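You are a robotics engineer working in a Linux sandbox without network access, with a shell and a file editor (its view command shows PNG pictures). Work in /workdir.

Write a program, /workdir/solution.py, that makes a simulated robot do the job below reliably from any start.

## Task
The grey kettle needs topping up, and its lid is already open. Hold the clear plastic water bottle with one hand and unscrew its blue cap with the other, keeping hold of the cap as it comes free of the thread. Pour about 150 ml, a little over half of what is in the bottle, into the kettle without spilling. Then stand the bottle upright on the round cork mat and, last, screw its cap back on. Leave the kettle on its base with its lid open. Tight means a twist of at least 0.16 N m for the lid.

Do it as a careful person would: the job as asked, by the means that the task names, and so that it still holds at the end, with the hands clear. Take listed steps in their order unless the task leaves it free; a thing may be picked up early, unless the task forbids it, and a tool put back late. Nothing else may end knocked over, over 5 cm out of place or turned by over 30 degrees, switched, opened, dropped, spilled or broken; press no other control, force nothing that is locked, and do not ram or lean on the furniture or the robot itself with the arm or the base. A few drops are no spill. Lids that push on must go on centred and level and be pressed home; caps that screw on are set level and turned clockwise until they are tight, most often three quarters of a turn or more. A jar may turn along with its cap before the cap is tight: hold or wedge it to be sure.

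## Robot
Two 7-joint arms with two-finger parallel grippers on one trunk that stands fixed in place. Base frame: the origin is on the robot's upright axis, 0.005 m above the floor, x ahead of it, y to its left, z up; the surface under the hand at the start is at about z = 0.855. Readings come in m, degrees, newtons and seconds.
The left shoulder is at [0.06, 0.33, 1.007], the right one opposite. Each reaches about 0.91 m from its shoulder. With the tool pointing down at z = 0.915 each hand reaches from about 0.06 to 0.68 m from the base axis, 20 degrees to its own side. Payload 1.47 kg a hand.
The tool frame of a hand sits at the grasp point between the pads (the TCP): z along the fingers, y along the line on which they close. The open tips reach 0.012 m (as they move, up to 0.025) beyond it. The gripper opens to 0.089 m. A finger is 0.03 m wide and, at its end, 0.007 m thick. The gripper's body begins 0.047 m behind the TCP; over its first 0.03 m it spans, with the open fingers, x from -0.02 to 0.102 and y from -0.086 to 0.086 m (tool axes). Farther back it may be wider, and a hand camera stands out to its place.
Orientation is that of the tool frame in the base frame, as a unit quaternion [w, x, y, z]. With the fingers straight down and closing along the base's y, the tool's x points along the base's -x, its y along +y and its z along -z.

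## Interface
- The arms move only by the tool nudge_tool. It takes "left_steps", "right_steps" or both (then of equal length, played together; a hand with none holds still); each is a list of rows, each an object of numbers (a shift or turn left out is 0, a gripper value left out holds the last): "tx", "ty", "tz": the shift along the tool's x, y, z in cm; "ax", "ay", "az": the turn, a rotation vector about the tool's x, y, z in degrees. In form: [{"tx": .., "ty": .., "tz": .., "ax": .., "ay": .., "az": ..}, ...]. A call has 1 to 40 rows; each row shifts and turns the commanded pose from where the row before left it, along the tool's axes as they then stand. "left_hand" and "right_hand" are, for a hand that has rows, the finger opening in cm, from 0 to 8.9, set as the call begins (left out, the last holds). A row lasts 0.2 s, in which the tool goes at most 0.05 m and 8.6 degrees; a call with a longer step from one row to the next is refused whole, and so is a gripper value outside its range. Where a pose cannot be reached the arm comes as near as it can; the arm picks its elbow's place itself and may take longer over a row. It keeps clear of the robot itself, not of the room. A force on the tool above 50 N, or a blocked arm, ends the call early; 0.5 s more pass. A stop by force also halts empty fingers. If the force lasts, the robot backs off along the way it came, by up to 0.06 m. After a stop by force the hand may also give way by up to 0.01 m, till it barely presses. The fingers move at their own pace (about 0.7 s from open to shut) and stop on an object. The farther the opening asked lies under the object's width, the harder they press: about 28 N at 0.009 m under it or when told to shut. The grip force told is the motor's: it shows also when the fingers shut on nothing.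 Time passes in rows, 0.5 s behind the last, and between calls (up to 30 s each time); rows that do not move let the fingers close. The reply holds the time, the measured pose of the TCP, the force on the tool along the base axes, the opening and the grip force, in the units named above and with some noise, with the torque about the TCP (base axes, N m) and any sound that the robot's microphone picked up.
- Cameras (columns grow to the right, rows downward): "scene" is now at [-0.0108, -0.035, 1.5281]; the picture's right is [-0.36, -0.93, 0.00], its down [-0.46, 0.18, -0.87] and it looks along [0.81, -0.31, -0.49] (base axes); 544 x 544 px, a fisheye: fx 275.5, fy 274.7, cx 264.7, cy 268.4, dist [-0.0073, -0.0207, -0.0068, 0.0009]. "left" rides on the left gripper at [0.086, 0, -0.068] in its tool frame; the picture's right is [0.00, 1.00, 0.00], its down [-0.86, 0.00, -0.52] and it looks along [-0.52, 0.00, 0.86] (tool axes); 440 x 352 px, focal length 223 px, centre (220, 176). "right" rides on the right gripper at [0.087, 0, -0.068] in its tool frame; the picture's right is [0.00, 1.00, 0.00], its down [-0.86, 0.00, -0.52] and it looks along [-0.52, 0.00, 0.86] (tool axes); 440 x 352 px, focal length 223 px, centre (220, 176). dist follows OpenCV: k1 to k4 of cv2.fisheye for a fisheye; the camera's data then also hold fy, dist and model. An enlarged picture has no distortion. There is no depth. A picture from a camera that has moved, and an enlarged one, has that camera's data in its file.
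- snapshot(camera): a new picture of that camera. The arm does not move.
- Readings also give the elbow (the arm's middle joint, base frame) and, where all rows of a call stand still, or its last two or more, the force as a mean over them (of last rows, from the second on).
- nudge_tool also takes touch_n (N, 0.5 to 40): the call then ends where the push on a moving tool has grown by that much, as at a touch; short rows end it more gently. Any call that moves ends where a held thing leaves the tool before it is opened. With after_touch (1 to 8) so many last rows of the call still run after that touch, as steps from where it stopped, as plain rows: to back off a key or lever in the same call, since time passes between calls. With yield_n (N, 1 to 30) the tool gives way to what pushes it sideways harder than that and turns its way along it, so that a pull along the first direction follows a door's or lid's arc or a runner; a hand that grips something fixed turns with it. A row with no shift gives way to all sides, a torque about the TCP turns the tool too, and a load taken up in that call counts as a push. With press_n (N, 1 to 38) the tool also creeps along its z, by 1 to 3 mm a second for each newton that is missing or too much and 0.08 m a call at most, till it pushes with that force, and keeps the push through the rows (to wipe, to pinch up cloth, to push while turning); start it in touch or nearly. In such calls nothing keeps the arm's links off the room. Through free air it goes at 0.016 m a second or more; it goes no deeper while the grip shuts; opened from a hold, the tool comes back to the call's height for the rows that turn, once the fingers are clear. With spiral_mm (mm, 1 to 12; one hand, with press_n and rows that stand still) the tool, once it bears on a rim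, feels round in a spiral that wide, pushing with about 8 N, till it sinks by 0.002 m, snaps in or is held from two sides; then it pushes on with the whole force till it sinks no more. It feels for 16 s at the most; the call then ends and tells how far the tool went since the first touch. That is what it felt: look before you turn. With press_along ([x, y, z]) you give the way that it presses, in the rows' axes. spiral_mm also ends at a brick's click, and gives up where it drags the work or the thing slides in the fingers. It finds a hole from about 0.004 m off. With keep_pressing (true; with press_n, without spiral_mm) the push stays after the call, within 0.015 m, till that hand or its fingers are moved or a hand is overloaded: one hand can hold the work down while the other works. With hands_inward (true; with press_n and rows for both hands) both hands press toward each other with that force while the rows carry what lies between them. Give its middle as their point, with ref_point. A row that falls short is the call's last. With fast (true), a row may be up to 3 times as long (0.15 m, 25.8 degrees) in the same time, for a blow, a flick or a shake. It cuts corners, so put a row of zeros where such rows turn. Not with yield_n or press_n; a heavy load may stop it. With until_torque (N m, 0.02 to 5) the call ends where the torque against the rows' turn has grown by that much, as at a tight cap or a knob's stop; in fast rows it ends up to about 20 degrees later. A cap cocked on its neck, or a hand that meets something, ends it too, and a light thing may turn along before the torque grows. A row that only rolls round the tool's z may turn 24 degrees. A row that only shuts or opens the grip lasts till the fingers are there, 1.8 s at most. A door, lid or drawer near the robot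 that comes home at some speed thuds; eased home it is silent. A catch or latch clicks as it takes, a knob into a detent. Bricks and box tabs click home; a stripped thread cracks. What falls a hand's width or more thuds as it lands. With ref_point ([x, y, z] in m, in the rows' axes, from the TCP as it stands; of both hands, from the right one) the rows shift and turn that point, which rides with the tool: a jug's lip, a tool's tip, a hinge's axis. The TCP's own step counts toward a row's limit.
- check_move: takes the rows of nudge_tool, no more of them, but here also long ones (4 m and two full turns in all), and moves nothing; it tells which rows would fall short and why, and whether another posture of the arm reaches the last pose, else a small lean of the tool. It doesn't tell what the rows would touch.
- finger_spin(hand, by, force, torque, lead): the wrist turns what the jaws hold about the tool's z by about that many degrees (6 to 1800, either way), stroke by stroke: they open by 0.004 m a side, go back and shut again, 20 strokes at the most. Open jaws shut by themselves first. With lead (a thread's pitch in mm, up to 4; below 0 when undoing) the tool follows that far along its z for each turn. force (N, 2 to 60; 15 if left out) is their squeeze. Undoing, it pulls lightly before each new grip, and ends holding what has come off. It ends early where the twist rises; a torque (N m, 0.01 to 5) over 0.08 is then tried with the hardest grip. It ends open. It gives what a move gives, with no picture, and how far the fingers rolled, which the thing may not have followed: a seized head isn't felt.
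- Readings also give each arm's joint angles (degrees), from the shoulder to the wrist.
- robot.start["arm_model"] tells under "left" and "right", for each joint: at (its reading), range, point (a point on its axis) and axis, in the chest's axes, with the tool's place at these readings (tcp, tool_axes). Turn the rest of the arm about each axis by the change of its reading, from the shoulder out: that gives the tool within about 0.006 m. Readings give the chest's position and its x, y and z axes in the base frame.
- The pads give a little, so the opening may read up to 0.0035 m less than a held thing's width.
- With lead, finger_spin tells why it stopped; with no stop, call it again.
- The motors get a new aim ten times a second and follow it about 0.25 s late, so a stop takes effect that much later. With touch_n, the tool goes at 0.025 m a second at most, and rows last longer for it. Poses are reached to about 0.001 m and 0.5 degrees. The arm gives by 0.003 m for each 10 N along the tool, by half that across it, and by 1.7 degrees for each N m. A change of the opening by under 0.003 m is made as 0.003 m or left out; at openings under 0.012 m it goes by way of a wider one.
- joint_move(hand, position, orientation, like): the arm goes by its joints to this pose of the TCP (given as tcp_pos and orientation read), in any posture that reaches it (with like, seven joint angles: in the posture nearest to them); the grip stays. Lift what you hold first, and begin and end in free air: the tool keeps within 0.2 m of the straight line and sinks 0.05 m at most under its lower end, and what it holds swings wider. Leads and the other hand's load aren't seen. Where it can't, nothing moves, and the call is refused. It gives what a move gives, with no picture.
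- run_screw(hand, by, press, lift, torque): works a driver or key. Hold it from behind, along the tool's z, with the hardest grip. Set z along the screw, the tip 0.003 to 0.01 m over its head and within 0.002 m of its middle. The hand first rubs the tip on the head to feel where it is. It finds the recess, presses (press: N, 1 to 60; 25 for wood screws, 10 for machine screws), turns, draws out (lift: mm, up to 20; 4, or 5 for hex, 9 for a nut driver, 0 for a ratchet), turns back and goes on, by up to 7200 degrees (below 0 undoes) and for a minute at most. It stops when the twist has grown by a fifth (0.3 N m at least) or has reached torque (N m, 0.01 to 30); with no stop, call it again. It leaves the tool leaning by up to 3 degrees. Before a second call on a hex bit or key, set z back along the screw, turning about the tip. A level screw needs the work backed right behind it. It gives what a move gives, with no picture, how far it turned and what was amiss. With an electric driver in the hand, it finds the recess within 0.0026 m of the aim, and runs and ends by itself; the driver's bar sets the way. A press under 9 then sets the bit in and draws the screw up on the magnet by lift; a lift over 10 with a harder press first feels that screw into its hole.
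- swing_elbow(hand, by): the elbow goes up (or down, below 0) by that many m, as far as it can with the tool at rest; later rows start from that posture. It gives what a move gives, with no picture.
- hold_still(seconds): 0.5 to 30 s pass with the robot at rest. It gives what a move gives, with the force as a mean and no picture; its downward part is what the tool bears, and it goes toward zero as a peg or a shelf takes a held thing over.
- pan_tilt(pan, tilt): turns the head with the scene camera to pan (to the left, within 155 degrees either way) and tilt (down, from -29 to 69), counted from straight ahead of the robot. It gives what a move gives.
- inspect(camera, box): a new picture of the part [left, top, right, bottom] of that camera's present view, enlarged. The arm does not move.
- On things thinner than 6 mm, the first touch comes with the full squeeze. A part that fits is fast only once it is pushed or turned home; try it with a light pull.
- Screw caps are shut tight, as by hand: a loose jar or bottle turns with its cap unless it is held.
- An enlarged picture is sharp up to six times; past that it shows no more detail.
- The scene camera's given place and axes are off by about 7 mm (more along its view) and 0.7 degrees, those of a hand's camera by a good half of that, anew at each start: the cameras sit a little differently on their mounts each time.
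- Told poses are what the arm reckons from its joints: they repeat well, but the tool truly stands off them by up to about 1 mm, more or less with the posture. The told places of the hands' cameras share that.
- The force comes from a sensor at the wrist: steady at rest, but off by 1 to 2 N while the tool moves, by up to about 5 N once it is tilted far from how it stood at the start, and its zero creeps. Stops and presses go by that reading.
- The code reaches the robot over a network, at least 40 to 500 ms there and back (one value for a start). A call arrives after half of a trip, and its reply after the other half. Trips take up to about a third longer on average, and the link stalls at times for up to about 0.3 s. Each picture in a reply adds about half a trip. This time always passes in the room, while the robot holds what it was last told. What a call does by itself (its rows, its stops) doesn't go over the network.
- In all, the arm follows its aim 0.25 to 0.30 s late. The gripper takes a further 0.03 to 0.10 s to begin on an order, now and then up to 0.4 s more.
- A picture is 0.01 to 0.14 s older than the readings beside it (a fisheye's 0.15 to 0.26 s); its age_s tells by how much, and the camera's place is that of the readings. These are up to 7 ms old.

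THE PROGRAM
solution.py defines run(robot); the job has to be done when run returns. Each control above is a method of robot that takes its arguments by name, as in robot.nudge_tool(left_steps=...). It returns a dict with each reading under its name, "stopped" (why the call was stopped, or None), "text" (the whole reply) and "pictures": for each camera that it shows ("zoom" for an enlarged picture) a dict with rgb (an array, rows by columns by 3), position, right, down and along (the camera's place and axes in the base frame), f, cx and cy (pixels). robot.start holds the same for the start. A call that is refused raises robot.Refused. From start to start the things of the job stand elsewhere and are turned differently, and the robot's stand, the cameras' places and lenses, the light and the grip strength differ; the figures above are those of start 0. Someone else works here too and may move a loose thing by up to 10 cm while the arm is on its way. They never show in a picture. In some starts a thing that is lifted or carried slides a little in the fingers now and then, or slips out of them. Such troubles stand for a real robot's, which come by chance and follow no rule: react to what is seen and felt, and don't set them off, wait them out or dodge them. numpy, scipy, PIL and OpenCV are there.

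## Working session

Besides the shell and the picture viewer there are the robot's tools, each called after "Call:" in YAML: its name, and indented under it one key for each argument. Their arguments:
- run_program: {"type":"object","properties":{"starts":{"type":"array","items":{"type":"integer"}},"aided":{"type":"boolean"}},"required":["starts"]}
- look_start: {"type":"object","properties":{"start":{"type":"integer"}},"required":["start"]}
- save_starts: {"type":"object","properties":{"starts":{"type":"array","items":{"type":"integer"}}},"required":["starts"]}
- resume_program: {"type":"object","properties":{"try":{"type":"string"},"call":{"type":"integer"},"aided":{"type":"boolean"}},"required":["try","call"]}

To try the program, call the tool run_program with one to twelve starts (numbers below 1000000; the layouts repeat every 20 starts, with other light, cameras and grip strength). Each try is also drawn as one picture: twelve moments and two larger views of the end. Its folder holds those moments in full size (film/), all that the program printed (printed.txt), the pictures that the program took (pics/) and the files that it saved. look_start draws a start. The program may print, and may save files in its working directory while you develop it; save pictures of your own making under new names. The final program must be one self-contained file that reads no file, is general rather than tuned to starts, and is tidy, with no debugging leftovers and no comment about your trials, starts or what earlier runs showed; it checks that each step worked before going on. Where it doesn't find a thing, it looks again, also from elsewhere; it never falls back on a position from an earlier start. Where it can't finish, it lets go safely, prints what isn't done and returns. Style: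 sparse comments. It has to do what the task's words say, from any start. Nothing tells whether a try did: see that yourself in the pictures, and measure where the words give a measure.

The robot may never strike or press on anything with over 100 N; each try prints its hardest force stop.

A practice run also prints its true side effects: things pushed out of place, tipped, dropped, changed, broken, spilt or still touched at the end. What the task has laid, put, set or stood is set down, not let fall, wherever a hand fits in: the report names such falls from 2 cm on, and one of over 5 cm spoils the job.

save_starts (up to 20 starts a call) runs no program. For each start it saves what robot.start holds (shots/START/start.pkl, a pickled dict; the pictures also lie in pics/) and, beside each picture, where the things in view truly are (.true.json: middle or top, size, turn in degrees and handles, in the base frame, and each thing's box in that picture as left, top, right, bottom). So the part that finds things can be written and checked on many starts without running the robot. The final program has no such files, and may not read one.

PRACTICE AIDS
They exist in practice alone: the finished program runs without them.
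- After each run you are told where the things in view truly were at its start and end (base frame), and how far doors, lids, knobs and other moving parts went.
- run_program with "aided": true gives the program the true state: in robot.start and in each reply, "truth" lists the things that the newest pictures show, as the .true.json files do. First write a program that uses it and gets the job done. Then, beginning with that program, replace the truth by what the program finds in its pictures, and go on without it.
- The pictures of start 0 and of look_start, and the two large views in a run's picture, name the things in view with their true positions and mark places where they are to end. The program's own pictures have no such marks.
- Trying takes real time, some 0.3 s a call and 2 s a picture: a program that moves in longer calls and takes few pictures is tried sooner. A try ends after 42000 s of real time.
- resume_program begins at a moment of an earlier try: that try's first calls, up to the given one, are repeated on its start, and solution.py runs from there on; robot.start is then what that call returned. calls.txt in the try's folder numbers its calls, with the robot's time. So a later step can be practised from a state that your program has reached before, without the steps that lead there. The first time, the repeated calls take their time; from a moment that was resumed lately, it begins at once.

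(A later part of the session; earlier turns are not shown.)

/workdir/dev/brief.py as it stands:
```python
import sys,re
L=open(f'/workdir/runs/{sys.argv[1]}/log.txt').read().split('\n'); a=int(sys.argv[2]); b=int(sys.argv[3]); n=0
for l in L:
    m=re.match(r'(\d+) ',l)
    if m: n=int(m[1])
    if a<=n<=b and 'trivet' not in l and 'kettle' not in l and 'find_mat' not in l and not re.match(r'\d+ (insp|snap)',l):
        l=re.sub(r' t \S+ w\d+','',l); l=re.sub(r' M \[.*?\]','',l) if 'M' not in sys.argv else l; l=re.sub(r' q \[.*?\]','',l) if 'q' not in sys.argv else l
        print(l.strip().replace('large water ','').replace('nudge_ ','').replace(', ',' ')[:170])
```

Call:
run_program:
  starts: [60,71,72,64,74,76,77,81,90,93,95,68]
  aided: true

```text
start 60: the program ran to its end; ended at 134 s after 94 calls; force stops 0; side effects: none; picture: runs/023_start60/film.png
truly, at the start (base frame, m): large water bottle middle [0.549, -0.025, 0.99], turned -75.0 degrees; kettle middle [0.565, -0.309, 0.979], turned -93.0 degrees; cork trivet middle [0.407, 0.201, 0.871], turned -28.0 degrees; lid middle [0.549, -0.025, 1.112], turned -75.0 degrees; kettle lid middle [0.565, -0.331, 1.137], turned to 82.0 degrees (shut 0.0, open 82.0)
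truly, at the end (base frame, m): large water bottle middle [0.407, 0.203, 1.002], turned -41.0 degrees; kettle middle [0.565, -0.309, 0.979], turned -93.0 degrees; cork trivet middle [0.407, 0.202, 0.871], turned -28.0 degrees; lid middle [0.407, 0.203, 1.124], turned -41.0 degrees; water heater igniter button middle [0.685, 0.531, 1.385], slid to -0.0 (shut 0.0, open 0.002); plastic beaker middle [0.655, 0.07, 0.925], turned -93.0 degrees; water heater knob middle [0.684, 0.626, 1.385], turned to 0.0 degrees (shut 0.0, open 170.0); flower pot middle [0.435, 0.749, 1.031], turned -93.0 degrees; water heater pilot gas button middle [0.694, 0.686, 1.385], slid to -0.0 (shut 0.0, open 0.002)
truly, parts that move: kettle lid turns from 0 (shut) to 82 (open) degrees: 82 at the start, 82 to 82 on the way, 82 at the end; water heater igniter button slides from 0 (shut) to 2 (open) mm: -0 at the start, -0 to -0 on the way, -0 at the end; kettle switch turns from 0 (shut) to 14 (open) degrees: 0 at the start, 0 to 0 on the way, 0 at the end; water heater knob turns from 0 (shut) to 170 (open) degrees: 0 at the start, 0 to 0 on the way, 0 at the end; water heater pilot gas button slides from 0 (shut) to 2 (open) mm: -0 at the start, -0 to -0 on the way, -0 at the end; cooker gas cock turns from 0 (shut) to 90 (open) degrees: 90 at the start, 90 to 90 on the way, 90 at the end; kitchen top drawer slides from 0 (shut) to 384 (open) mm: 0 at the start, 0 to 0 on the way, 0 at the end; water heater gas cock turns from 0 (shut) to 90 (open) degrees: -0 at the start, -0 to -0 on the way, -0 at the end
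SCEN 0 None

start 71: the program ran to its end; ended at 504 s after 311 calls; force stops 1, the hardest at 51 N; side effects: big water bottle/cap is still touched; picture: runs/023_start71/film.png
truly, at the start (base frame, m): large water bottle middle [0.567, 0.033, 0.979], turned -129.0 degrees; kettle middle [0.625, -0.224, 0.968], turned -85.0 degrees; cork trivet middle [0.426, 0.278, 0.86], turned -40.0 degrees; lid middle [0.567, 0.033, 1.101], turned -129.0 degrees; kettle lid middle [0.628, -0.246, 1.127], turned to 82.0 degrees (shut 0.0, open 82.0)
truly, at the end (base frame, m): large water bottle middle [0.444, 0.291, 0.991], turned -109.0 degrees; kettle middle [0.625, -0.224, 0.968], turned -85.0 degrees; cork trivet middle [0.427, 0.279, 0.86], turned -40.0 degrees; lid middle [0.407, 0.24, 1.157], turned 114.0 degrees; plastic beaker middle [0.691, 0.167, 0.915], turned -85.0 degrees; seedling crate middle [0.778, 0.445, 1.03], turned -85.0 degrees
truly, parts that move: kettle lid turns from 0 (shut) to 82 (open) degrees: 82 at the start, 82 to 82 on the way, 82 at the end; water heater igniter button slides from 0 (shut) to 2 (open) mm: -0 at the start, -0 to -0 on the way, -0 at the end; water heater knob turns from 0 (shut) to 170 (open) degrees: 0 at the start, 0 to 0 on the way, 0 at the end; water heater pilot gas button slides from 0 (shut) to 2 (open) mm: -0 at the start, -0 to -0 on the way, -0 at the end; water heater gas cock turns from 0 (shut) to 90 (open) degrees: -0 at the start, -0 to -0 on the way, -0 at the end; kettle switch turns from 0 (shut) to 14 (open) degrees: 0 at the start, 0 to 0 on the way, 0 at the end; cooker gas cock turns from 0 (shut) to 90 (open) degrees: 90 at the start, 90 to 90 on the way, 90 at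 the end; kitchen top drawer slides from 0 (shut) to 384 (open) mm: 0 at the start, 0 to 0 on the way, 0 at the end
SCEN 11 None
Taking the cap again: the cap slid in the fingers.
Taking the cap again: the cap does not sit on the neck.
Taking the cap again: the cap does not sit on the neck.
Taking the cap again: the cap does not sit on the neck.
Taking the cap again: the cap does not sit on the neck.
Stopped: the cap keeps slipping. Not done: screw the cap back on.
While letting go: the left hand did not arrive: stopped in row 10 (left hand): the force on the tool passed its limit at 51 N (the readings are from after the stop) (hand on the other arm); the commanded pose is now the measured one.

start 72: the program ran to its end; ended at 136 s after 93 calls; force stops 0; side effects: none; picture: runs/023_start72/film.png
truly, at the start (base frame, m): large water bottle middle [0.559, 0.086, 0.99], turned 157.0 degrees; kettle middle [0.616, -0.195, 0.979], turned -91.0 degrees; cork trivet middle [0.411, 0.346, 0.871], turned 73.0 degrees; lid middle [0.559, 0.086, 1.112], turned 157.0 degrees; kettle lid middle [0.616, -0.216, 1.138], turned to 82.0 degrees (shut 0.0, open 82.0)
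truly, at the end (base frame, m): large water bottle middle [0.414, 0.34, 1.002], turned -174.0 degrees; kettle middle [0.616, -0.195, 0.979], turned -91.0 degrees; cork trivet middle [0.411, 0.346, 0.871], turned 73.0 degrees; lid middle [0.414, 0.34, 1.124], turned -138.0 degrees; water heater igniter button middle [0.703, 0.65, 1.385], slid to -0.0 (shut 0.0, open 0.002); plastic beaker middle [0.735, 0.187, 0.925], turned -91.0 degrees
truly, parts that move: kettle lid turns from 0 (shut) to 82 (open) degrees: 82 at the start, 82 to 82 on the way, 82 at the end; water heater igniter button slides from 0 (shut) to 2 (open) mm: -0 at the start, -0 to -0 on the way, -0 at the end; kettle switch turns from 0 (shut) to 14 (open) degrees: 0 at the start, 0 to 0 on the way, 0 at the end; kitchen top drawer slides from 0 (shut) to 384 (open) mm: 0 at the start, 0 to 0 on the way, 0 at the end; water heater gas cock turns from 0 (shut) to 90 (open) degrees: -0 at the start, -0 to -0 on the way, -0 at the end; cooker gas cock turns from 0 (shut) to 90 (open) degrees: 90 at the start, 90 to 90 on the way, 90 at the end
SCEN 12 None

start 64: the program ran to its end; ended at 370 s after 226 calls; force stops 0; side effects: none; picture: runs/023_start64/film.png
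truly, at the start (base frame, m): large water bottle middle [0.422, -0.032, 0.992], turned -53.0 degrees; kettle middle [0.658, -0.17, 0.981], turned -87.0 degrees; cork trivet middle [0.416, 0.214, 0.873], turned 126.0 degrees; lid middle [0.422, -0.032, 1.114], turned -53.0 degrees; kettle lid middle [0.66, -0.192, 1.139], turned to 82.0 degrees (shut 0.0, open 82.0)
truly, at the end (base frame, m): large water bottle middle [0.411, 0.214, 1.004], turned -44.0 degrees; kettle middle [0.658, -0.17, 0.981], turned -87.0 degrees; cork trivet middle [0.416, 0.214, 0.873], turned 126.0 degrees; lid middle [0.411, 0.214, 1.126], turned 1.0 degrees; water heater igniter button middle [0.69, 0.678, 1.387], slid to -0.0 (shut 0.0, open 0.002); kettle lid middle [0.66, -0.192, 1.139], turned to 82.0 degrees (shut 0.0, open 82.0)
truly, parts that move: kettle lid turns from 0 (shut) to 82 (open) degrees: 82 at the start, 82 to 82 on the way, 82 at the end; water heater igniter button slides from 0 (shut) to 2 (open) mm: -0 at the start, -0 to -0 on the way, -0 at the end; kettle switch turns from 0 (shut) to 14 (open) degrees: 0 at the start, 0 to 0 on the way, 0 at the end; kitchen top drawer slides from 0 (shut) to 384 (open) mm: 0 at the start, 0 to 0 on the way, 0 at the end; kitchen third drawer slides from 0 (shut) to 384 (open) mm: 0 at the start, 0 to 0 on the way, 0 at the end; water heater gas cock turns from 0 (shut) to 90 (open) degrees: -0 at the start, -0 to -0 on the way, -0 at the end; cooker gas cock turns from 0 (shut) to 90 (open) degrees: 90 at the start, 90 to 90 on the way, 90 at the end; pan cupboard right door turns from 0 (shut) to 100 (open) degrees: 0 at the start, 0 to 0 on the way, 0 at the end
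SCEN 4 drop
Taking the cap again: the cap slid in the fingers.
Taking the cap again: the cap does not sit on the neck.

start 74: the program ran to its end; ended at 161 s after 118 calls; force stops 0; side effects: none; picture: runs/023_start74/film.png
truly, at the start (base frame, m): large water bottle middle [0.437, -0.111, 0.978], turned 139.0 degrees; kettle middle [0.588, -0.254, 0.967], turned -96.0 degrees; cork trivet middle [0.604, 0.198, 0.859], turned 15.0 degrees; lid middle [0.437, -0.111, 1.1], turned 139.0 degrees; kettle lid middle [0.586, -0.275, 1.125], turned to 82.0 degrees (shut 0.0, open 82.0)
truly, at the end (base frame, m): large water bottle middle [0.606, 0.204, 0.99], turned 148.0 degrees; kettle middle [0.588, -0.254, 0.967], turned -96.0 degrees; cork trivet middle [0.604, 0.198, 0.859], turned 15.0 degrees; lid middle [0.606, 0.204, 1.112], turned -152.0 degrees; plastic beaker middle [0.84, 0.053, 0.913], turned -96.0 degrees; seedling crate middle [0.862, 0.375, 1.029], turned -96.0 degrees; water heater igniter button middle [0.744, 0.58, 1.373], slid to -0.0 (shut 0.0, open 0.002); kettle base cord middle [0.771, -0.065, 0.859]; kettle lid middle [0.586, -0.275, 1.125], turned to 82.0 degrees (shut 0.0, open 82.0); water heater gas cock middle [0.859, 0.505, 1.198], turned to -0.0 degrees (shut 0.0, open 90.0)
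truly, parts that move: kettle lid turns from 0 (shut) to 82 (open) degrees: 82 at the start, 82 to 82 on the way, 82 at the end; water heater igniter button slides from 0 (shut) to 2 (open) mm: -0 at the start, -0 to -0 on the way, -0 at the end; kettle switch turns from 0 (shut) to 14 (open) degrees: 0 at the start, 0 to 0 on the way, 0 at the end; kitchen top drawer slides from 0 (shut) to 384 (open) mm: 0 at the start, 0 to 0 on the way, 0 at the end; kitchen third drawer slides from 0 (shut) to 384 (open) mm: 0 at the start, 0 to 0 on the way, 0 at the end; cooker gas cock turns from 0 (shut) to 90 (open) degrees: 90 at the start, 90 to 90 on the way, 90 at the end; water heater gas cock turns from 0 (shut) to 90 (open) degrees: -0 at the start, -0 to -0 on the way, -0 at the end
SCEN 14 slip

start 76: the program ran to its end; ended at 499 s after 257 calls; force stops 0; side effects: none; picture: runs/023_start76/film.png
truly, at the start (base frame, m): large water bottle middle [0.292, 0.071, 0.985], turned 109.0 degrees; kettle middle [0.597, -0.206, 0.973], turned -87.0 degrees; cork trivet middle [0.473, 0.243, 0.866], turned 161.0 degrees; lid middle [0.292, 0.071, 1.107], turned 109.0 degrees; kettle lid middle [0.598, -0.228, 1.132], turned to 82.0 degrees (shut 0.0, open 82.0)
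truly, at the end (base frame, m): large water bottle middle [0.476, 0.249, 0.997], turned 96.0 degrees; kettle middle [0.597, -0.206, 0.973], turned -87.0 degrees; cork trivet middle [0.473, 0.243, 0.866], turned 161.0 degrees; lid middle [0.476, 0.249, 1.119], turned -171.0 degrees; plastic beaker middle [0.671, 0.183, 0.92], turned -87.0 degrees; water heater gas cock middle [0.743, 0.586, 1.205], turned to -0.0 degrees (shut 0.0, open 90.0); seedling crate middle [0.767, 0.459, 1.035], turned -87.0 degrees; kettle lid middle [0.598, -0.228, 1.132], turned to 82.0 degrees (shut 0.0, open 82.0)
truly, parts that move: kettle lid turns from 0 (shut) to 82 (open) degrees: 82 at the start, 82 to 82 on the way, 82 at the end; water heater igniter button slides from 0 (shut) to 2 (open) mm: -0 at the start, -0 to -0 on the way, -0 at the end; water heater knob turns from 0 (shut) to 170 (open) degrees: 0 at the start, 0 to 0 on the way, 0 at the end; water heater gas cock turns from 0 (shut) to 90 (open) degrees: -0 at the start, -0 to -0 on the way, -0 at the end; kettle switch turns from 0 (shut) to 14 (open) degrees: 0 at the start, 0 to 0 on the way, 0 at the end; kitchen top drawer slides from 0 (shut) to 384 (open) mm: 0 at the start, 0 to 0 on the way, 0 at the end; cooker gas cock turns from 0 (shut) to 90 (open) degrees: 90 at the start, 90 to 90 on the way, 90 at the end
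SCEN 16 lowdrop
Taking the cap again: the cap slid in the fingers.
Taking the cap again: the cap does not sit on the neck.

start 77: the program ran to its end; ended at 393 s after 208 calls; force stops 0; side effects: none; picture: runs/023_start77/film.png
truly, at the start (base frame, m): large water bottle middle [0.383, -0.061, 0.993], turned 165.0 degrees; kettle middle [0.596, -0.187, 0.982], turned -89.0 degrees; cork trivet middle [0.432, 0.417, 0.874], turned 0.0 degrees; lid middle [0.383, -0.061, 1.115], turned 165.0 degrees; kettle lid middle [0.597, -0.209, 1.14], turned to 82.0 degrees (shut 0.0, open 82.0); kettle switch middle [0.499, -0.212, 0.906], turned to 0.0 degrees (shut 0.0, open 14.0)
truly, at the end (base frame, m): large water bottle middle [0.428, 0.416, 1.005], turned 172.0 degrees; kettle middle [0.596, -0.187, 0.982], turned -89.0 degrees; cork trivet middle [0.432, 0.416, 0.874], turned 0.0 degrees; lid middle [0.428, 0.416, 1.127], turned -143.0 degrees; water heater igniter button middle [0.66, 0.659, 1.388], slid to -0.0 (shut 0.0, open 0.002); water heater gas cock middle [0.782, 0.597, 1.213], turned to -0.0 degrees (shut 0.0, open 90.0); seedling crate middle [0.8, 0.469, 1.043], turned -89.0 degrees; pot lid middle [0.528, 0.661, 0.886], turned -89.0 degrees
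truly, parts that move: kettle lid turns from 0 (shut) to 82 (open) degrees: 82 at the start, 82 to 82 on the way, 82 at the end; kettle switch turns from 0 (shut) to 14 (open) degrees: 0 at the start, 0 to 0 on the way, 0 at the end; water heater igniter button slides from 0 (shut) to 2 (open) mm: -0 at the start, -0 to -0 on the way, -0 at the end; water heater knob turns from 0 (shut) to 170 (open) degrees: 0 at the start, 0 to 0 on the way, 0 at the end; kitchen top drawer slides from 0 (shut) to 384 (open) mm: 0 at the start, 0 to 0 on the way, 0 at the end; kitchen third drawer slides from 0 (shut) to 384 (open) mm: 0 at the start, 0 to 0 on the way, 0 at the end; water heater gas cock turns from 0 (shut) to 90 (open) degrees: -0 at the start, -0 to -0 on the way, -0 at the end; pan cupboard right door turns from 0 (shut) to 100 (open) degrees: 0 at the start, 0 to 0 on the way, 0 at the end
SCEN 17 drop
Taking the cap again: the cap slid in the fingers.

start 81: the program ran to its end; ended at 158 s after 95 calls; force stops 0; side effects: none; picture: runs/023_start81/film.png
truly, at the start (base frame, m): large water bottle middle [0.399, -0.023, 0.987], turned 122.0 degrees; kettle middle [0.647, -0.266, 0.976], turned -89.0 degrees; cork trivet middle [0.666, 0.273, 0.868], turned 9.0 degrees; lid middle [0.399, -0.023, 1.109], turned 122.0 degrees; kettle lid middle [0.647, -0.288, 1.135], turned to 82.0 degrees (shut 0.0, open 82.0)
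truly, at the end (base frame, m): large water bottle middle [0.664, 0.273, 0.999], turned 108.0 degrees; kettle middle [0.647, -0.266, 0.976], turned -89.0 degrees; cork trivet middle [0.666, 0.273, 0.868], turned 9.0 degrees; lid middle [0.664, 0.273, 1.121], turned -169.0 degrees; seedling crate middle [0.849, 0.39, 1.038], turned -89.0 degrees; water heater gas cock middle [0.831, 0.519, 1.207], turned to -0.0 degrees (shut 0.0, open 90.0); plastic beaker middle [0.862, 0.07, 0.922], turned -89.0 degrees; water heater igniter button middle [0.708, 0.58, 1.382], slid to -0.0 (shut 0.0, open 0.002); seedling crate middle [0.849, 0.39, 0.921], turned -89.0 degrees; water heater knob middle [0.7, 0.675, 1.382], turned to 0.0 degrees (shut 0.0, open 170.0); flower pot middle [0.444, 0.78, 1.028], turned -89.0 degrees
truly, parts that move: kettle lid turns from 0 (shut) to 82 (open) degrees: 82 at the start, 82 to 82 on the way, 82 at the end; water heater igniter button slides from 0 (shut) to 2 (open) mm: -0 at the start, -0 to -0 on the way, -0 at the end; water heater knob turns from 0 (shut) to 170 (open) degrees: 0 at the start, 0 to 0 on the way, 0 at the end; kettle switch turns from 0 (shut) to 14 (open) degrees: 0 at the start, 0 to 0 on the way, 0 at the end; kitchen top drawer slides from 0 (shut) to 384 (open) mm: 0 at the start, 0 to 0 on the way, 0 at the end; water heater gas cock turns from 0 (shut) to 90 (open) degrees: -0 at the start, -0 to -0 on the way, -0 at the end; cooker gas cock turns from 0 (shut) to 90 (open) degrees: 90 at the start, 90 to 90 on the way, 90 at the end; kitchen third drawer slides from 0 (shut) to 384 (open) mm: 0 at the start, 0 to 0 on the way, 0 at the end
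SCEN 1 lean

start 90: the program ran to its end; ended at 156 s after 113 calls; force stops 0; side effects: none; picture: runs/023_start90/film.png
truly, at the start (base frame, m): large water bottle middle [0.415, -0.044, 0.99], turned 45.0 degrees; kettle middle [0.643, -0.224, 0.979], turned -90.0 degrees; cork trivet middle [0.418, 0.194, 0.871], turned 172.0 degrees; lid middle [0.415, -0.044, 1.112], turned 45.0 degrees; kettle lid middle [0.644, -0.246, 1.137], turned to 82.0 degrees (shut 0.0, open 82.0)
truly, at the end (base frame, m): large water bottle middle [0.422, 0.192, 1.002], turned 39.0 degrees; kettle middle [0.643, -0.224, 0.979], turned -90.0 degrees; cork trivet middle [0.418, 0.195, 0.871], turned 172.0 degrees; lid middle [0.422, 0.192, 1.124], turned 115.0 degrees; water heater igniter button middle [0.72, 0.621, 1.385], slid to -0.0 (shut 0.0, open 0.002); kettle lid middle [0.644, -0.246, 1.137], turned to 82.0 degrees (shut 0.0, open 82.0)
truly, parts that move: kettle lid turns from 0 (shut) to 82 (open) degrees: 82 at the start, 82 to 82 on the way, 82 at the end; water heater igniter button slides from 0 (shut) to 2 (open) mm: -0 at the start, -0 to -0 on the way, -0 at the end; kettle switch turns from 0 (shut) to 14 (open) degrees: 0 at the start, 0 to 0 on the way, 0 at the end; kitchen top drawer slides from 0 (shut) to 384 (open) mm: 0 at the start, 0 to 0 on the way, 0 at the end; kitchen third drawer slides from 0 (shut) to 384 (open) mm: 0 at the start, 0 to 0 on the way, 0 at the end
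SCEN 10 off4

start 93: the program ran to its end; ended at 150 s after 104 calls; force stops 0; side effects: none; picture: runs/023_start93/film.png
truly, at the start (base frame, m): large water bottle middle [0.319, 0.139, 0.987], turned -131.0 degrees; kettle middle [0.577, -0.272, 0.976], turned -94.0 degrees; cork trivet middle [0.465, 0.181, 0.868], turned 178.0 degrees; lid middle [0.319, 0.139, 1.109], turned -131.0 degrees; kettle lid middle [0.576, -0.294, 1.134], turned to 82.0 degrees (shut 0.0, open 82.0)
truly, at the end (base frame, m): large water bottle middle [0.466, 0.181, 0.999], turned -144.0 degrees; kettle middle [0.577, -0.272, 0.976], turned -94.0 degrees; cork trivet middle [0.465, 0.181, 0.868], turned 178.0 degrees; lid middle [0.466, 0.181, 1.121], turned -69.0 degrees; water heater igniter button middle [0.712, 0.565, 1.382], slid to -0.0 (shut 0.0, open 0.002); plastic beaker middle [0.737, 0.1, 0.922], turned -94.0 degrees; water heater knob middle [0.713, 0.661, 1.382], turned to 0.0 degrees (shut 0.0, open 170.0); kettle lid middle [0.576, -0.294, 1.134], turned to 82.0 degrees (shut 0.0, open 82.0)
truly, parts that move: kettle lid turns from 0 (shut) to 82 (open) degrees: 82 at the start, 82 to 82 on the way, 82 at the end; water heater igniter button slides from 0 (shut) to 2 (open) mm: -0 at the start, -0 to -0 on the way, -0 at the end; water heater knob turns from 0 (shut) to 170 (open) degrees: 0 at the start, 0 to 0 on the way, 0 at the end; kettle switch turns from 0 (shut) to 14 (open) degrees: 0 at the start, 0 to 0 on the way, 0 at the end; water heater gas cock turns from 0 (shut) to 90 (open) degrees: -0 at the start, -0 to -0 on the way, -0 at the end; kitchen top drawer slides from 0 (shut) to 384 (open) mm: 0 at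 the start, 0 to 0 on the way, 0 at the end; kitchen third drawer slides from 0 (shut) to 384 (open) mm: 0 at the start, 0 to 0 on the way, 0 at the end
SCEN 13 slip2

start 95: the program ran to its end; ended at 264 s after 136 calls; force stops 0; side effects: none; picture: runs/023_start95/film.png
truly, at the start (base frame, m): large water bottle middle [0.337, -0.038, 0.981], turned 72.0 degrees; kettle middle [0.611, -0.22, 0.97], turned -91.0 degrees; cork trivet middle [0.573, 0.23, 0.862], turned 59.0 degrees; lid middle [0.337, -0.038, 1.103], turned 72.0 degrees; kettle lid middle [0.611, -0.242, 1.128], turned to 82.0 degrees (shut 0.0, open 82.0); kettle switch middle [0.514, -0.241, 0.894], turned to 0.0 degrees (shut 0.0, open 14.0)
truly, at the end (base frame, m): large water bottle middle [0.575, 0.236, 0.993], turned 54.0 degrees; kettle middle [0.611, -0.22, 0.97], turned -91.0 degrees; cork trivet middle [0.573, 0.23, 0.862], turned 59.0 degrees; lid middle [0.575, 0.236, 1.115], turned 83.0 degrees; plastic beaker middle [0.769, 0.16, 0.916], turned -91.0 degrees; water heater igniter button middle [0.703, 0.624, 1.376], slid to -0.0 (shut 0.0, open 0.002); seedling crate middle [0.837, 0.428, 1.032], turned -91.0 degrees; kettle lid middle [0.611, -0.242, 1.128], turned to 82.0 degrees (shut 0.0, open 82.0); kettle base cord middle [0.779, -0.017, 0.862]
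truly, parts that move: kettle lid turns from 0 (shut) to 82 (open) degrees: 82 at the start, 82 to 82 on the way, 82 at the end; kettle switch turns from 0 (shut) to 14 (open) degrees: 0 at the start, 0 to 0 on the way, 0 at the end; water heater igniter button slides from 0 (shut) to 2 (open) mm: -0 at the start, -0 to -0 on the way, -0 at the end; kitchen top drawer slides from 0 (shut) to 384 (open) mm: 0 at the start, 0 to 0 on the way, 0 at the end; water heater gas cock turns from 0 (shut) to 90 (open) degrees: -0 at the start, -0 to -0 on the way, -0 at the end; cooker gas cock turns from 0 (shut) to 90 (open) degrees: 90 at the start, 90 to 90 on the way, 90 at the end; kitchen third drawer slides from 0 (shut) to 384 (open) mm: 0 at the start, 0 to 0 on the way, 0 at the end; pan cupboard right door turns from 0 (shut) to 100 (open) degrees: 0 at the start, 0 to 0 on the way, 0 at the end
SCEN 15 off7
Taking the cap again: the cap does not sit on the neck.

start 68: the program ran to its end; ended at 471 s after 275 calls; force stops 0; side effects: none; picture: runs/023_start68/film.png
truly, at the start (base frame, m): large water bottle middle [0.405, 0.035, 0.982], turned -36.0 degrees; kettle middle [0.679, -0.215, 0.971], turned -88.0 degrees; cork trivet middle [0.525, 0.438, 0.863], turned 106.0 degrees; lid middle [0.405, 0.035, 1.104], turned -36.0 degrees; kettle lid middle [0.681, -0.237, 1.129], turned to 82.0 degrees (shut 0.0, open 82.0)
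truly, at the end (base frame, m): large water bottle middle [0.529, 0.436, 0.994], turned -25.0 degrees; kettle middle [0.679, -0.215, 0.971], turned -88.0 degrees; cork trivet middle [0.525, 0.438, 0.863], turned 106.0 degrees; lid middle [0.435, 0.443, 0.874], turned -95.0 degrees; kettle lid middle [0.681, -0.237, 1.129], turned to 82.0 degrees (shut 0.0, open 82.0); pot lid middle [0.583, 0.63, 0.875], turned -88.0 degrees
truly, parts that move: kettle lid turns from 0 (shut) to 82 (open) degrees: 82 at the start, 82 to 82 on the way, 82 at the end; water heater igniter button slides from 0 (shut) to 2 (open) mm: -0 at the start, -0 to -0 on the way, -0 at the end; kettle switch turns from 0 (shut) to 14 (open) degrees: 0 at the start, 0 to 0 on the way, 0 at the end; kitchen top drawer slides from 0 (shut) to 384 (open) mm: 0 at the start, 0 to 0 on the way, 0 at the end; water heater knob turns from 0 (shut) to 170 (open) degrees: 0 at the start, 0 to 0 on the way, 0 at the end; water heater gas cock turns from 0 (shut) to 90 (open) degrees: -0 at the start, -0 to -0 on the way, -0 at the end; pan cupboard right door turns from 0 (shut) to 100 (open) degrees: 0 at the start, 0 to 0 on the way, 0 at the end; cooker gas cock turns from 0 (shut) to 90 (open) degrees: 90 at the start, 90 to 90 on the way, 90 at the end
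SCEN 8 lowdrop
Taking the cap again: the cap slid in the fingers.
Taking the cap again: the cap does not sit on the neck.
Stopped: the right arm has no safe way. Not done: screw the cap back on.
While letting go: the left hand lost what it held.
```

```bash
cd /workdir && for s in 60 71 72 64 74 76 77 81 90 93 95 68; do echo == $s; grep -E "seated|pressed|tight|spiral" runs/023_start$s/log.txt | sed -e 's/ q \[[^]]*\]//' | cut -c1-330; done
```

```text
== 60
  * seated [ 0.0001 -0.001   0.0039]
  * pressed [-0.     -0.0012  0.0026]
  * pressed [ 0.     -0.0009  0.0014]
  * tight [ 0.     -0.0009  0.0014] 264.7369 [-0.01  0.04 -0.26]
== 71
  * seated [ 0.0004 -0.0002  0.0136]
137 nudge_ press_n=6.0 spiral_mm=6.0 left=1 t 192.4 w14 [0.4303, 0.2852, 1.1392] F [-0.93, 0.02, 4.98] M [-0.02, -0.16, -0.01] o 0.0316 !! ['the left tool went since the first touch: [0.0019, 0.0012, -0.0063]', 'stopped in row 1 (left hand): it sank and bears again, or is held from two sides; the commanded pose is now the measur
  * pressed [0.0022 0.0007 0.0073]
  * seated [-0.0008 -0.0009  0.0142]
193 nudge_ press_n=6.0 spiral_mm=6.0 left=1 t 294.9 w28 [0.4354, 0.2883, 1.1386] F [-0.66, -0.22, 5.16] M [0.03, -0.15, -0.01] o 0.0313 !! ['the left tool went since the first touch: [0.0026, 0.0043, -0.0061]', 'stopped in row 1 (left hand): it sank and bears again, or is held from two sides; the commanded pose is now the measur
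  * pressed [0.0021 0.0033 0.008 ]
  * seated [ 0.0005 -0.0011  0.0138]
249 nudge_ press_n=6.0 spiral_mm=6.0 left=1 t 394.1 w26 [0.4374, 0.2893, 1.1392] F [-0.31, -0.46, 5.36] M [0.06, -0.05, 0.02] o 0.0316 !! ['the left tool went since the first touch: [-0.0001, 0.004, -0.006]', 'stopped in row 1 (left hand): it sank and bears again, or is held from two sides; the commanded pose is now the measured
  * pressed [0.0004 0.0027 0.0075]
  * seated [-0.0003 -0.0005  0.0137]
305 nudge_ press_n=6.0 spiral_mm=6.0 left=1 t 492.1 w25 [0.4431, 0.2913, 1.139] F [0.13, -0.55, 5.25] M [0.01, -0.09, -0.02] o 0.0316 !! ['the left tool went since the first touch: [0.0017, 0.0032, -0.0062]', 'stopped in row 1 (left hand): it sank and bears again, or is held from two sides; the commanded pose is now the measured
  * pressed [0.0016 0.0026 0.0073]
== 72
  * seated [ 0.0003 -0.      0.0032]
  * pressed [ 0.0004 -0.0005  0.0016]
  * pressed [ 0.0007 -0.0013  0.0001]
  * tight [ 0.0007 -0.0013  0.0001] 262.4044 [ 0.04  0.05 -0.17]
== 64
  * seated [ 0.0001 -0.0002  0.0119]
165 nudge_ press_n=6.0 spiral_mm=6.0 left=1 t 255.1 w17 [0.412, 0.2149, 1.1482] F [-0.36, -0.36, 5.21] M [0.04, -0.09, -0.04] o 0.0312 !! ['the left tool went since the first touch: [-0.0021, 0.002, -0.0065]', 'stopped in row 1 (left hand): it sank and bears again, or is held from two sides; the commanded pose is now the measure
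  * pressed [-0.0019  0.0014  0.0055]
  * seated [-0.0001  0.0002  0.005 ]
  * pressed [-0.0004 -0.0008  0.0019]
  * tight [-0.0004 -0.0008  0.0019] 264.0545 [-0.01  0.01 -0.18]
== 74
  * seated [ 0.     -0.0006  0.0083]
106 nudge_ press_n=6.0 spiral_mm=6.0 left=1 t 134.4 w14 [0.6059, 0.2028, 1.1322] F [-0.41, 0.19, 4.7] M [0.0, -0.09, 0.02] o 0.0312 !! ['the left tool went since the first touch: [0.0016, 0.0009, -0.0063]', 'stopped in row 1 (left hand): it sank and bears again, or is held from two sides; the commanded pose is now the measured o
  * pressed [0.0015 0.0002 0.0022]
  * pressed [-0.0006 -0.0017  0.0006]
  * pressed [-0.0002 -0.0016 -0.0009]
  * tight [-0.0002 -0.0016 -0.0009] 265.5328 [-0.05 -0.05 -0.26]
== 76
  * seated [ 0.0005 -0.0005  0.0126]
197 nudge_ press_n=6.0 spiral_mm=6.0 left=1 t 367.9 w19 [0.4721, 0.2463, 1.1417] F [-0.65, 0.85, 5.22] M [-0.03, -0.07, 0.01] o 0.0312 !! ['the left tool went since the first touch: [-0.0024, -0.0013, -0.0062]', 'stopped in row 1 (left hand): it sank and bears again, or is held from two sides; the commanded pose is now the measu
  * pressed [-0.0016 -0.0016  0.0064]
  * seated [-0.0005  0.0002  0.0051]
  * pressed [-0.0007  0.0006  0.0021]
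  * tight [-0.0007  0.0006  0.0021] 266.909 [ 0.04  0.03 -0.25]
== 77
  * seated [ 0.0001 -0.      0.0114]
201 nudge_ press_n=6.0 spiral_mm=6.0 left=1 t 373.0 w16 [0.4288, 0.4155, 1.1494] F [-0.44, 0.44, 4.71] M [-0.16, -0.01, 0.03] o 0.0313 !! ['the left tool went since the first touch: [-0.0001, -0.0024, -0.0064]', 'stopped in row 1 (left hand): it sank and bears again, or is held from two sides; the commanded pose is now the measu
  * pressed [-0.0001 -0.0024  0.0048]
  * pressed [0.0009 0.0003 0.002 ]
  * tight [0.0009 0.0003 0.002 ] 263.9516 [-0.1  -0.08 -0.13]
== 81
  * seated [0.0003 0.0003 0.0077]
83 nudge_ press_n=6.0 spiral_mm=6.0 left=1 t 128.5 w15 [0.6608, 0.2662, 1.1387] F [0.26, 0.46, 4.9] M [0.03, -0.01, -0.01] o 0.0314 !! ['the left tool went since the first touch: [-0.0006, -0.0024, -0.0063]', 'stopped in row 1 (left hand): it sank and bears again, or is held from two sides; the commanded pose is now the measured
  * pressed [-0.0004 -0.0022  0.0014]
  * pressed [-0.001   0.0007  0.    ]
  * pressed [ 0.0004  0.0009 -0.002 ]
  * tight [ 0.0004  0.0009 -0.002 ] 272.2978 [-0.01  0.02 -0.24]
== 90
  * seated [ 0.0003 -0.0004  0.0098]
106 nudge_ press_n=6.0 spiral_mm=6.0 left=1 t 134.3 w32 [0.4238, 0.1947, 1.145] F [-0.42, -0.26, 5.65] M [-0.01, 0.1, 0.01] o 0.0316 !! ['the left tool went since the first touch: [-0.0024, 0.0, -0.0066]', 'stopped in row 1 (left hand): it sank and bears again, or is held from two sides; the commanded pose is now the measured on
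  * pressed [-0.0019 -0.0003  0.0031]
  * pressed [ 0.0003  0.0003 -0.0001]
  * tight [ 0.0003  0.0003 -0.0001] 262.6896 [-0.02  0.02 -0.19]
== 93
  * seated [ 0.0003 -0.0008  0.0047]
  * pressed [ 0.0005 -0.0002  0.0015]
  * tight [ 0.0005 -0.0002  0.0015] 265.128 [-0.12 -0.06 -0.25]
== 95
  * seated [ 0.0007 -0.0006  0.0095]
74 nudge_ press_n=6.0 spiral_mm=6.0 left=1 t 131.8 w50 [0.5864, 0.2424, 1.1434] F [-0.59, -0.18, 5.83] M [0.0, 0.17, -0.05] o 0.0313 !! ['the left tool went since the first touch: [0.006, 0.0022, 0.0001]']
  * pressed [0.0064 0.0017 0.0097]
  * seated [ 0.0001 -0.0004  0.0053]
  * pressed [-0.0001 -0.0001  0.0022]
  * tight [-0.0001 -0.0001  0.0022] 266.5151 [-0.03  0.01 -0.25]
== 68
  * seated [-0.0003 -0.0008  0.0057]
239 nudge_ press_n=6.0 spiral_mm=6.0 left=1 t 394.8 w63 [0.5283, 0.4373, 1.1384] F [-0.29, 0.28, 5.48] M [-0.46, 0.23, 0.02] o 0.0315 !! ['the left tool went since the first touch: [-0.0002, 0.0016, -0.0001]']
  * pressed [-0.0007  0.0006  0.0057]
```

```bash
cd /workdir && python3 dev/brief.py 023_start71 28 140
```

```text
28 left_hand=5.0 left=1 [0.5702 0.0344 1.143] F [-0.24 -0.13 0.0] o 0.05
29 left=4 [0.5704 0.0337 1.1187] F [0.0 -0.4 0.1] o 0.05
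30 left_hand=2.0 left=1 [0.5706 0.0337 1.1184] F [0.58 -0.44 0.16] o 0.0309
31 left=3 [0.5701 0.0337 1.1185] F [1.0 -0.1 0.2] o 0.0309
T lid [0.57 0.032 1.102] -125.0 0
32 left=18 [0.5674 0.0295 1.1202] F [1.9 0.8 0.4] o 0.0309
T lid [0.569 0.031 1.103] 18.0 0
T bottle [0.57 0.031 0.98] -132.0 0
* cap edge 0.0454
34 touch_n=5.0 left=7 [0.5677 0.0292 1.1202] F [0.5 0.5 -1.1] o 0.0309 !! ["stopped in row 4 (left hand): the force on the tool changed by as much as was asked; the comma
35 left=1 [0.5677 0.0292 1.1202] F [0.3 0.8 -0.3] o 0.0309
36 left_hand=5.0 left=1 [0.5673 0.0291 1.1201] F [-0.12 0.34 0.08] o 0.0503
T lid [0.57 0.031 1.103] 18.0 0
37 left=19 [0.5697 0.0345 1.1203] F [0.0 -0.3 0.0] o 0.0503
38 left=1 [0.5705 0.0331 1.1194] F [0.0 -0.1 0.2] o 0.0503
39 left_hand=2.0 left=1 [0.5703 0.0333 1.1196] F [-0.26 0.04 0.43] o 0.0313
40 left=3 [0.5702 0.0335 1.1197] F [-0.3 -0.4 0.6] o 0.0313
T lid [0.57 0.032 1.103] 26.0 0
41 left=18 [0.567 0.0293 1.1213] F [-0.1 0.6 0.8] o 0.0313
T lid [0.569 0.031 1.105] 168.0 0
* cap edge 0.0459
43 touch_n=5.0 left=7 [0.5671 0.0287 1.1338] F [-0.5 0.1 -0.3] o 0.0313
T bottle [0.57 0.032 0.98] -132.0 0
T lid [0.569 0.03 1.117] 168.0 0
44 left=2 [0.5674 0.029 1.1581] F [0.0 0.2 0.1] o 0.0313
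T lid [0.569 0.031 1.142] 168.0 0
45 left=11 [0.4566 0.3275 1.1931] F [-0.4 -0.3 -0.5] o 0.0313
T bottle [0.57 0.031 0.98] -132.0 0
T lid [0.458 0.328 1.176] 125.0 0
T bottle [0.57 0.032 0.98] -132.0 0
T lid [0.458 0.328 1.177] 125.0 0
* cap edge 0.0467
* ===== pour the water
T bottle [0.57 0.031 0.98] -132.0 0
48 right=4 [0.5698 0.0311 0.9906] F [0.4 -0.2 -4.2] o 0.0653
T bottle [0.569 0.031 1.018] -132.0 0
* fit_top [0.5598 0.0289 1.1524] 0.774
* hold [ 0.0028 -0.     -0.0021]
T bottle [0.57 0.031 1.018] -132.0 0
51 right=8 [0.491 -0.0823 0.9906] F [0.4 -0.1 -3.8] o 0.0653
T bottle [0.491 -0.082 1.018] -147.0 0
T bottle [0.491 -0.082 1.018] -148.0 0
* fit_top [ 0.4781 -0.0841  1.1512] 0.7773
* hold [ 0.0002 -0.     -0.0049]
T bottle [0.491 -0.082 1.018] -147.0 0
* pour [ 0.6228 -0.2001  1.0643] 48.0 0.4764
54 right=12 [0.5055 -0.0957 1.0728] F [0.4 -0.1 -3.9] o 0.0653
T bottle [0.524 -0.113 1.083] -138.0 68
55 right=4 [0.4977 -0.0885 1.091] F [0.3 -0.3 -4.0] o 0.0653
T bottle [0.518 -0.107 1.095] -134.0 82
* fit_top [ 0.5715 -0.1866  1.1356] 0.7204
* hold [ 0.0036  0.     -0.0068]
57 right=14 [0.4962 -0.0771 0.9869] F [0.4 -0.4 -4.2] o 0.0653
T bottle [0.496 -0.077 1.014] -148.0 0
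* ===== stand the bottle on the mat
* fit_top [ 0.4768 -0.0786  1.1525] 0.7819
* hold [ 0.0008  0.     -0.0047]
60 right=12 [0.4567 0.1327 0.9904] F [0.4 -0.4 -3.7] o 0.0653
T bottle [0.456 0.133 1.018] -121.0 0
T bottle [0.456 0.132 1.018] -121.0 0
* fit_top [0.4287 0.1283 1.1657] 0.7294
* hold [0.0007 0.     0.0029]
63 right=9 [0.4276 0.2852 0.99] F [0.2 -0.2 -4.0] o 0.0653
T bottle [0.427 0.285 1.018] -107.0 0
* fit_top [0.3963 0.2721 1.1725] 0.6983
* hold [0.0047 0.     0.0052]
66 touch_n=2.5 right=17 [0.4274 0.2856 0.9644] F [0.1 -0.1 -2.8] o 0.0653 !! ["stopped in row 11 (right hand): the force on the tool changed by as much as was asked; the 
T bottle [0.427 0.285 0.992] -107.0 0
* fit_top [0.3901 0.2686 1.1533] 0.7398
* hold [0.004  0.     0.0053]
68 right_hand=8.9 right=1 [0.4274 0.2856 0.9647] F [0.18 -0.28 -0.61] o 0.0887
T bottle [0.428 0.286 0.991] -107.0 0
* fit_top [0.3934 0.2706 1.1507] 0.7209
* hold [0.0039 0.     0.0052]
* set down 0.0994 -0.0034
70 right=1 [0.4273 0.2854 0.9654] F [0.2 -0.3 -0.1] o 0.0887
71 right=1 [0.4275 0.2843 0.9655] F [0.1 0.0 -0.1] o 0.0887
72 right_hand=5.6 right=1 [0.4278 0.2842 0.9656] F [0.58 -0.32 0.22] o 0.0653
T bottle [0.428 0.286 0.992] -106.0 0
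* ===== screw the cap back on
73 left=2 [0.4234 0.2841 1.1705] F [-0.2 0.2 -0.2] o 0.0313
T bottle [0.427 0.286 0.992] -106.0 0
T lid [0.425 0.284 1.154] 119.0 1
* cap edge 0.0466
* span 75.0 14.0
75 left=2 [0.414 0.2814 1.1692] F [-0.3 0.3 0.0] o 0.0313
T lid [0.416 0.282 1.153] 133.0 0
* fit_top [0.4261 0.28   1.1183] 0.8103
77 left=8 [0.422 0.2717 1.1694] F [0.0 0.1 -0.1] o 0.0313
T lid [0.423 0.273 1.156] -166.0 2
* fit_top [0.4315 0.2811 1.114 ] 0.8268
* sight left [0.4269 0.2864 1.1191] bias [-0.0012  0.0063 -0.0003] res 0.0
79 left=2 [0.4249 0.2834 1.1503] F [-0.3 0.2 0.3] o 0.0313
T lid [0.425 0.284 1.137] -164.0 2
80 left=1 [0.4259 0.2832 1.1504] F [-0.3 0.3 0.0] o 0.0313
T lid [0.426 0.284 1.137] -164.0 2
* cap edge 0.0489
82 left=1 [0.4259 0.2841 1.1692] F [-0.3 0.1 0.0] o 0.0313
T lid [0.426 0.285 1.156] -164.0 2
83 left=11 [0.3576 0.4291 1.3017] F [-0.6 0.4 0.4] o 0.0313
T lid [0.358 0.43 1.288] 146.0 2
84 right_hand=8.9 right=1 [0.4276 0.2843 0.9655] F [0.38 -0.39 0.24] o 0.0887
T bottle [0.427 0.286 0.991] -106.0 0
T lid [0.358 0.429 1.288] 146.0 2
85 right=10 [0.4262 0.2339 1.1865] F [0.6 -0.4 0.1] o 0.0887
86 right=5 [0.4259 0.2343 1.2895] F [0.5 -0.3 0.0] o 0.0887
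87 right=20 [0.3269 -0.4407 1.2883] F [0.3 0.4 0.4] o 0.0887
* lay [0.4994 0.4328 0.9349] yaw -77.2357 lean 14.0 0.9572
88 left=21 [0.5003 0.4335 0.9352] F [-0.2 0.0 0.1] o 0.0313
T lid [0.501 0.433 0.922] 51.0 2
89 touch_n=2.5 left=40 [0.5002 0.4345 0.8823] F [0.1 0.0 0.4] o 0.0313 !! ["stopped in row 39 (left hand): the force on the tool changed by as much as was asked; the comm
T lid [0.5 0.434 0.869] 51.0 2
90 left=1 [0.5001 0.4344 0.8832] F [-0.1 0.0 0.0] o 0.0313
T lid [0.5 0.434 0.87] 51.0 2
91 left_hand=5.0 left=1 [0.5001 0.4344 0.8833] F [-0.11 -0.1 -0.05] o 0.05
T lid [0.503 0.425 0.861] 51.0 0
92 left=4 [0.5003 0.4351 0.935] F [-0.2 -0.1 0.1] o 0.05
93 left_hand=5.0 left=1 [0.5003 0.4351 0.9348] F [-0.17 -0.23 0.06] o 0.05
94 left=10 [0.4994 0.4334 1.1682] F [0.0 -0.4 -0.1] o 0.05
95 left=13 [0.3566 0.4299 1.3017] F [-0.8 0.1 0.4] o 0.05
* fit_cap [0.4948 0.4225 0.8729] 0.7469 [0.766  0.6428 0.    ]
* rim -0.0521
98 left=11 [0.4983 0.4234 1.181] F [-0.4 0.1 0.3] o 0.05
* fit_cap [0.5112 0.4211 0.8544] 0.7969 [0. 0. 1.]
* rim -0.1616
100 left=21 [0.497 0.4279 1.1808] F [-0.2 -0.3 -0.2] o 0.05
* fit_cap [0.4953 0.4213 0.8546] 0.7819 [0. 0. 1.]
* rim -0.2055
102 left=11 [0.4949 0.4253 1.1809] F [-0.5 0.2 0.1] o 0.05
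* fit_cap [0.5027 0.4158 0.8529] 0.7878 [0. 0. 1.]
* rim -0.2154
* sight left [0.5032 0.4241 0.8529] bias [-0.0009  0.0081 -0.0006] res 0.0002
* fit_cap [0.5029 0.4161 0.8544] 0.7925 [0. 0. 1.]
* rim -0.2133
* pick [0.5032 0.4241 0.8533] [0. 0. 1.] lean 14.0 twist -75.0 0.9167
105 left=18 [0.5017 0.4279 0.9002] F [-0.1 -0.2 0.3] o 0.05
106 left=1 [0.5028 0.4266 0.9015] F [-0.3 -0.2 -0.1] o 0.05
107 touch_n=3.0 left=21 [0.503 0.426 0.8802] F [0.0 -0.3 0.7] o 0.05 !! ["stopped in row 17 (left hand): the force on the tool changed by as much as was asked; the comman
108 left=1 [0.5026 0.4259 0.8837] F [0.0 -0.1 -0.3] o 0.05
109 left_hand=2.0 left=1 [0.5026 0.4259 0.8837] F [-0.05 -0.14 -0.08] o 0.0316
* cap edge 0.043
111 left=3 [0.5033 0.4259 0.9353] F [-0.2 -0.2 -0.3] o 0.0316
T lid [0.504 0.425 0.913] 51.0 0
112 left=10 [0.5029 0.425 1.1687] F [-0.1 0.0 -0.4] o 0.0316
T lid [0.503 0.424 1.146] 51.0 0
113 left=11 [0.3581 0.4273 1.301] F [-0.1 0.1 -0.7] o 0.0316
T lid [0.359 0.428 1.278] 132.0 0
T lid [0.359 0.428 1.279] 132.0 0
* fit_top [0.3951 0.2721 1.1452] 0.682
* plan grip 95.4649 0.94
116 right=23 [0.4507 0.2466 1.2064] F [0.2 -0.2 0.8] o 0.0887
* fit_top [0.426  0.2885 1.1167] 0.8165
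118 right=5 [0.4804 0.2515 1.1948] F [0.5 -0.3 0.8] o 0.0887
* fit_top [0.4251 0.2888 1.1171] 0.8183
120 right=5 [0.4273 0.2402 1.2058] F [0.6 -0.1 0.6] o 0.0887
T lid [0.359 0.428 1.278] 132.0 0
* fit_top [0.4274 0.2904 1.1147] 0.8032
* sight right [0.4275 0.2859 1.1202] bias [-0.0012 -0.      0.0018] res 0.0002
122 right=6 [0.4322 0.2472 1.0785] F [0.6 -0.1 0.6] o 0.0887
T lid [0.359 0.428 1.279] 132.0 0
T lid [0.359 0.428 1.278] 132.0 0
* fit_top [0.4009 0.2757 1.1399] 0.708
124 right=6 [0.4308 0.2872 0.9689] F [0.6 -0.2 0.3] o 0.0887
T lid [0.359 0.427 1.279] 132.0 0
T lid [0.359 0.428 1.279] 132.0 0
* fit_top [0.3979 0.274  1.1426] 0.7103
126 right_hand=5.6 right=1 [0.4295 0.2868 0.9691] F [0.06 -0.59 0.82] o 0.0666
T bottle [0.43 0.287 0.992] -108.0 0
127 left=7 [0.4253 0.2843 1.1716] F [-0.4 0.1 0.1] o 0.0316
T lid [0.426 0.285 1.149] 107.0 0
T lid [0.426 0.284 1.148] 107.0 0
* cap edge 0.0429
* span 75.0 14.0
129 left=2 [0.4153 0.2827 1.17] F [-0.4 -0.2 -0.3] o 0.0316
T lid [0.416 0.283 1.147] 121.0 0
* fit_top [0.4284 0.2807 1.1176] 0.8058
131 left=8 [0.4234 0.2723 1.1699] F [-0.5 -0.1 -0.1] o 0.0316
T lid [0.424 0.274 1.147] -180.0 0
T lid [0.424 0.273 1.147] -180.0 0
* fit_top [0.434  0.282  1.1136] 0.8171
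* sight left [0.4291 0.2872 1.1203] bias [-0.0006  0.0063 -0.0001] res 0.0
133 left=2 [0.4282 0.2831 1.1506] F [-0.3 -0.1 -0.1] o 0.0316
T lid [0.429 0.285 1.128] -178.0 0
134 left=1 [0.428 0.2844 1.1522] F [-0.4 -0.2 -0.1] o 0.0316
T lid [0.428 0.286 1.13] -178.0 0
* cap edge 0.0432
136 touch_n=6.0 left=9 [0.4284 0.2842 1.1455] F [-0.6 -0.1 0.5] o 0.0316 !! ["stopped in row 8 (left hand): the force on the tool changed by as much as was asked; the com
T lid [0.429 0.285 1.123] -178.0 1
* seated [ 0.0004 -0.0002  0.0136]
137 press_n=6.0 spiral_mm=6.0 left=1 [0.4303 0.2852 1.1392] F [-0.93 0.02 4.98] o 0.0316 !! ['the left tool went since the first touch: [0.0019 0.0012 -0.0063]' 'stopped 
T bottle [0.431 0.286 0.992] -107.0 0
T lid [0.431 0.286 1.117] -178.0 0
* pressed [0.0022 0.0007 0.0073]
138 left=2 [0.4304 0.2855 1.171] F [-0.2 0.0 0.2] o 0.0316
T bottle [0.43 0.286 0.992] -106.0 0
T lid [0.431 0.287 1.148] -178.0 1
139 left=11 [0.3572 0.4292 1.3018] F [-0.2 -0.2 -0.4] o 0.0316
T bottle [0.431 0.286 0.992] -106.0 0
T lid [0.357 0.429 1.281] 129.0 2
140 right_hand=8.9 right=1 [0.4309 0.2864 0.9688] F [0.56 -0.28 -0.04] o 0.0887
T bottle [0.431 0.286 0.991] -106.0 0
T lid [0.357 0.429 1.282] 129.0 2
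```

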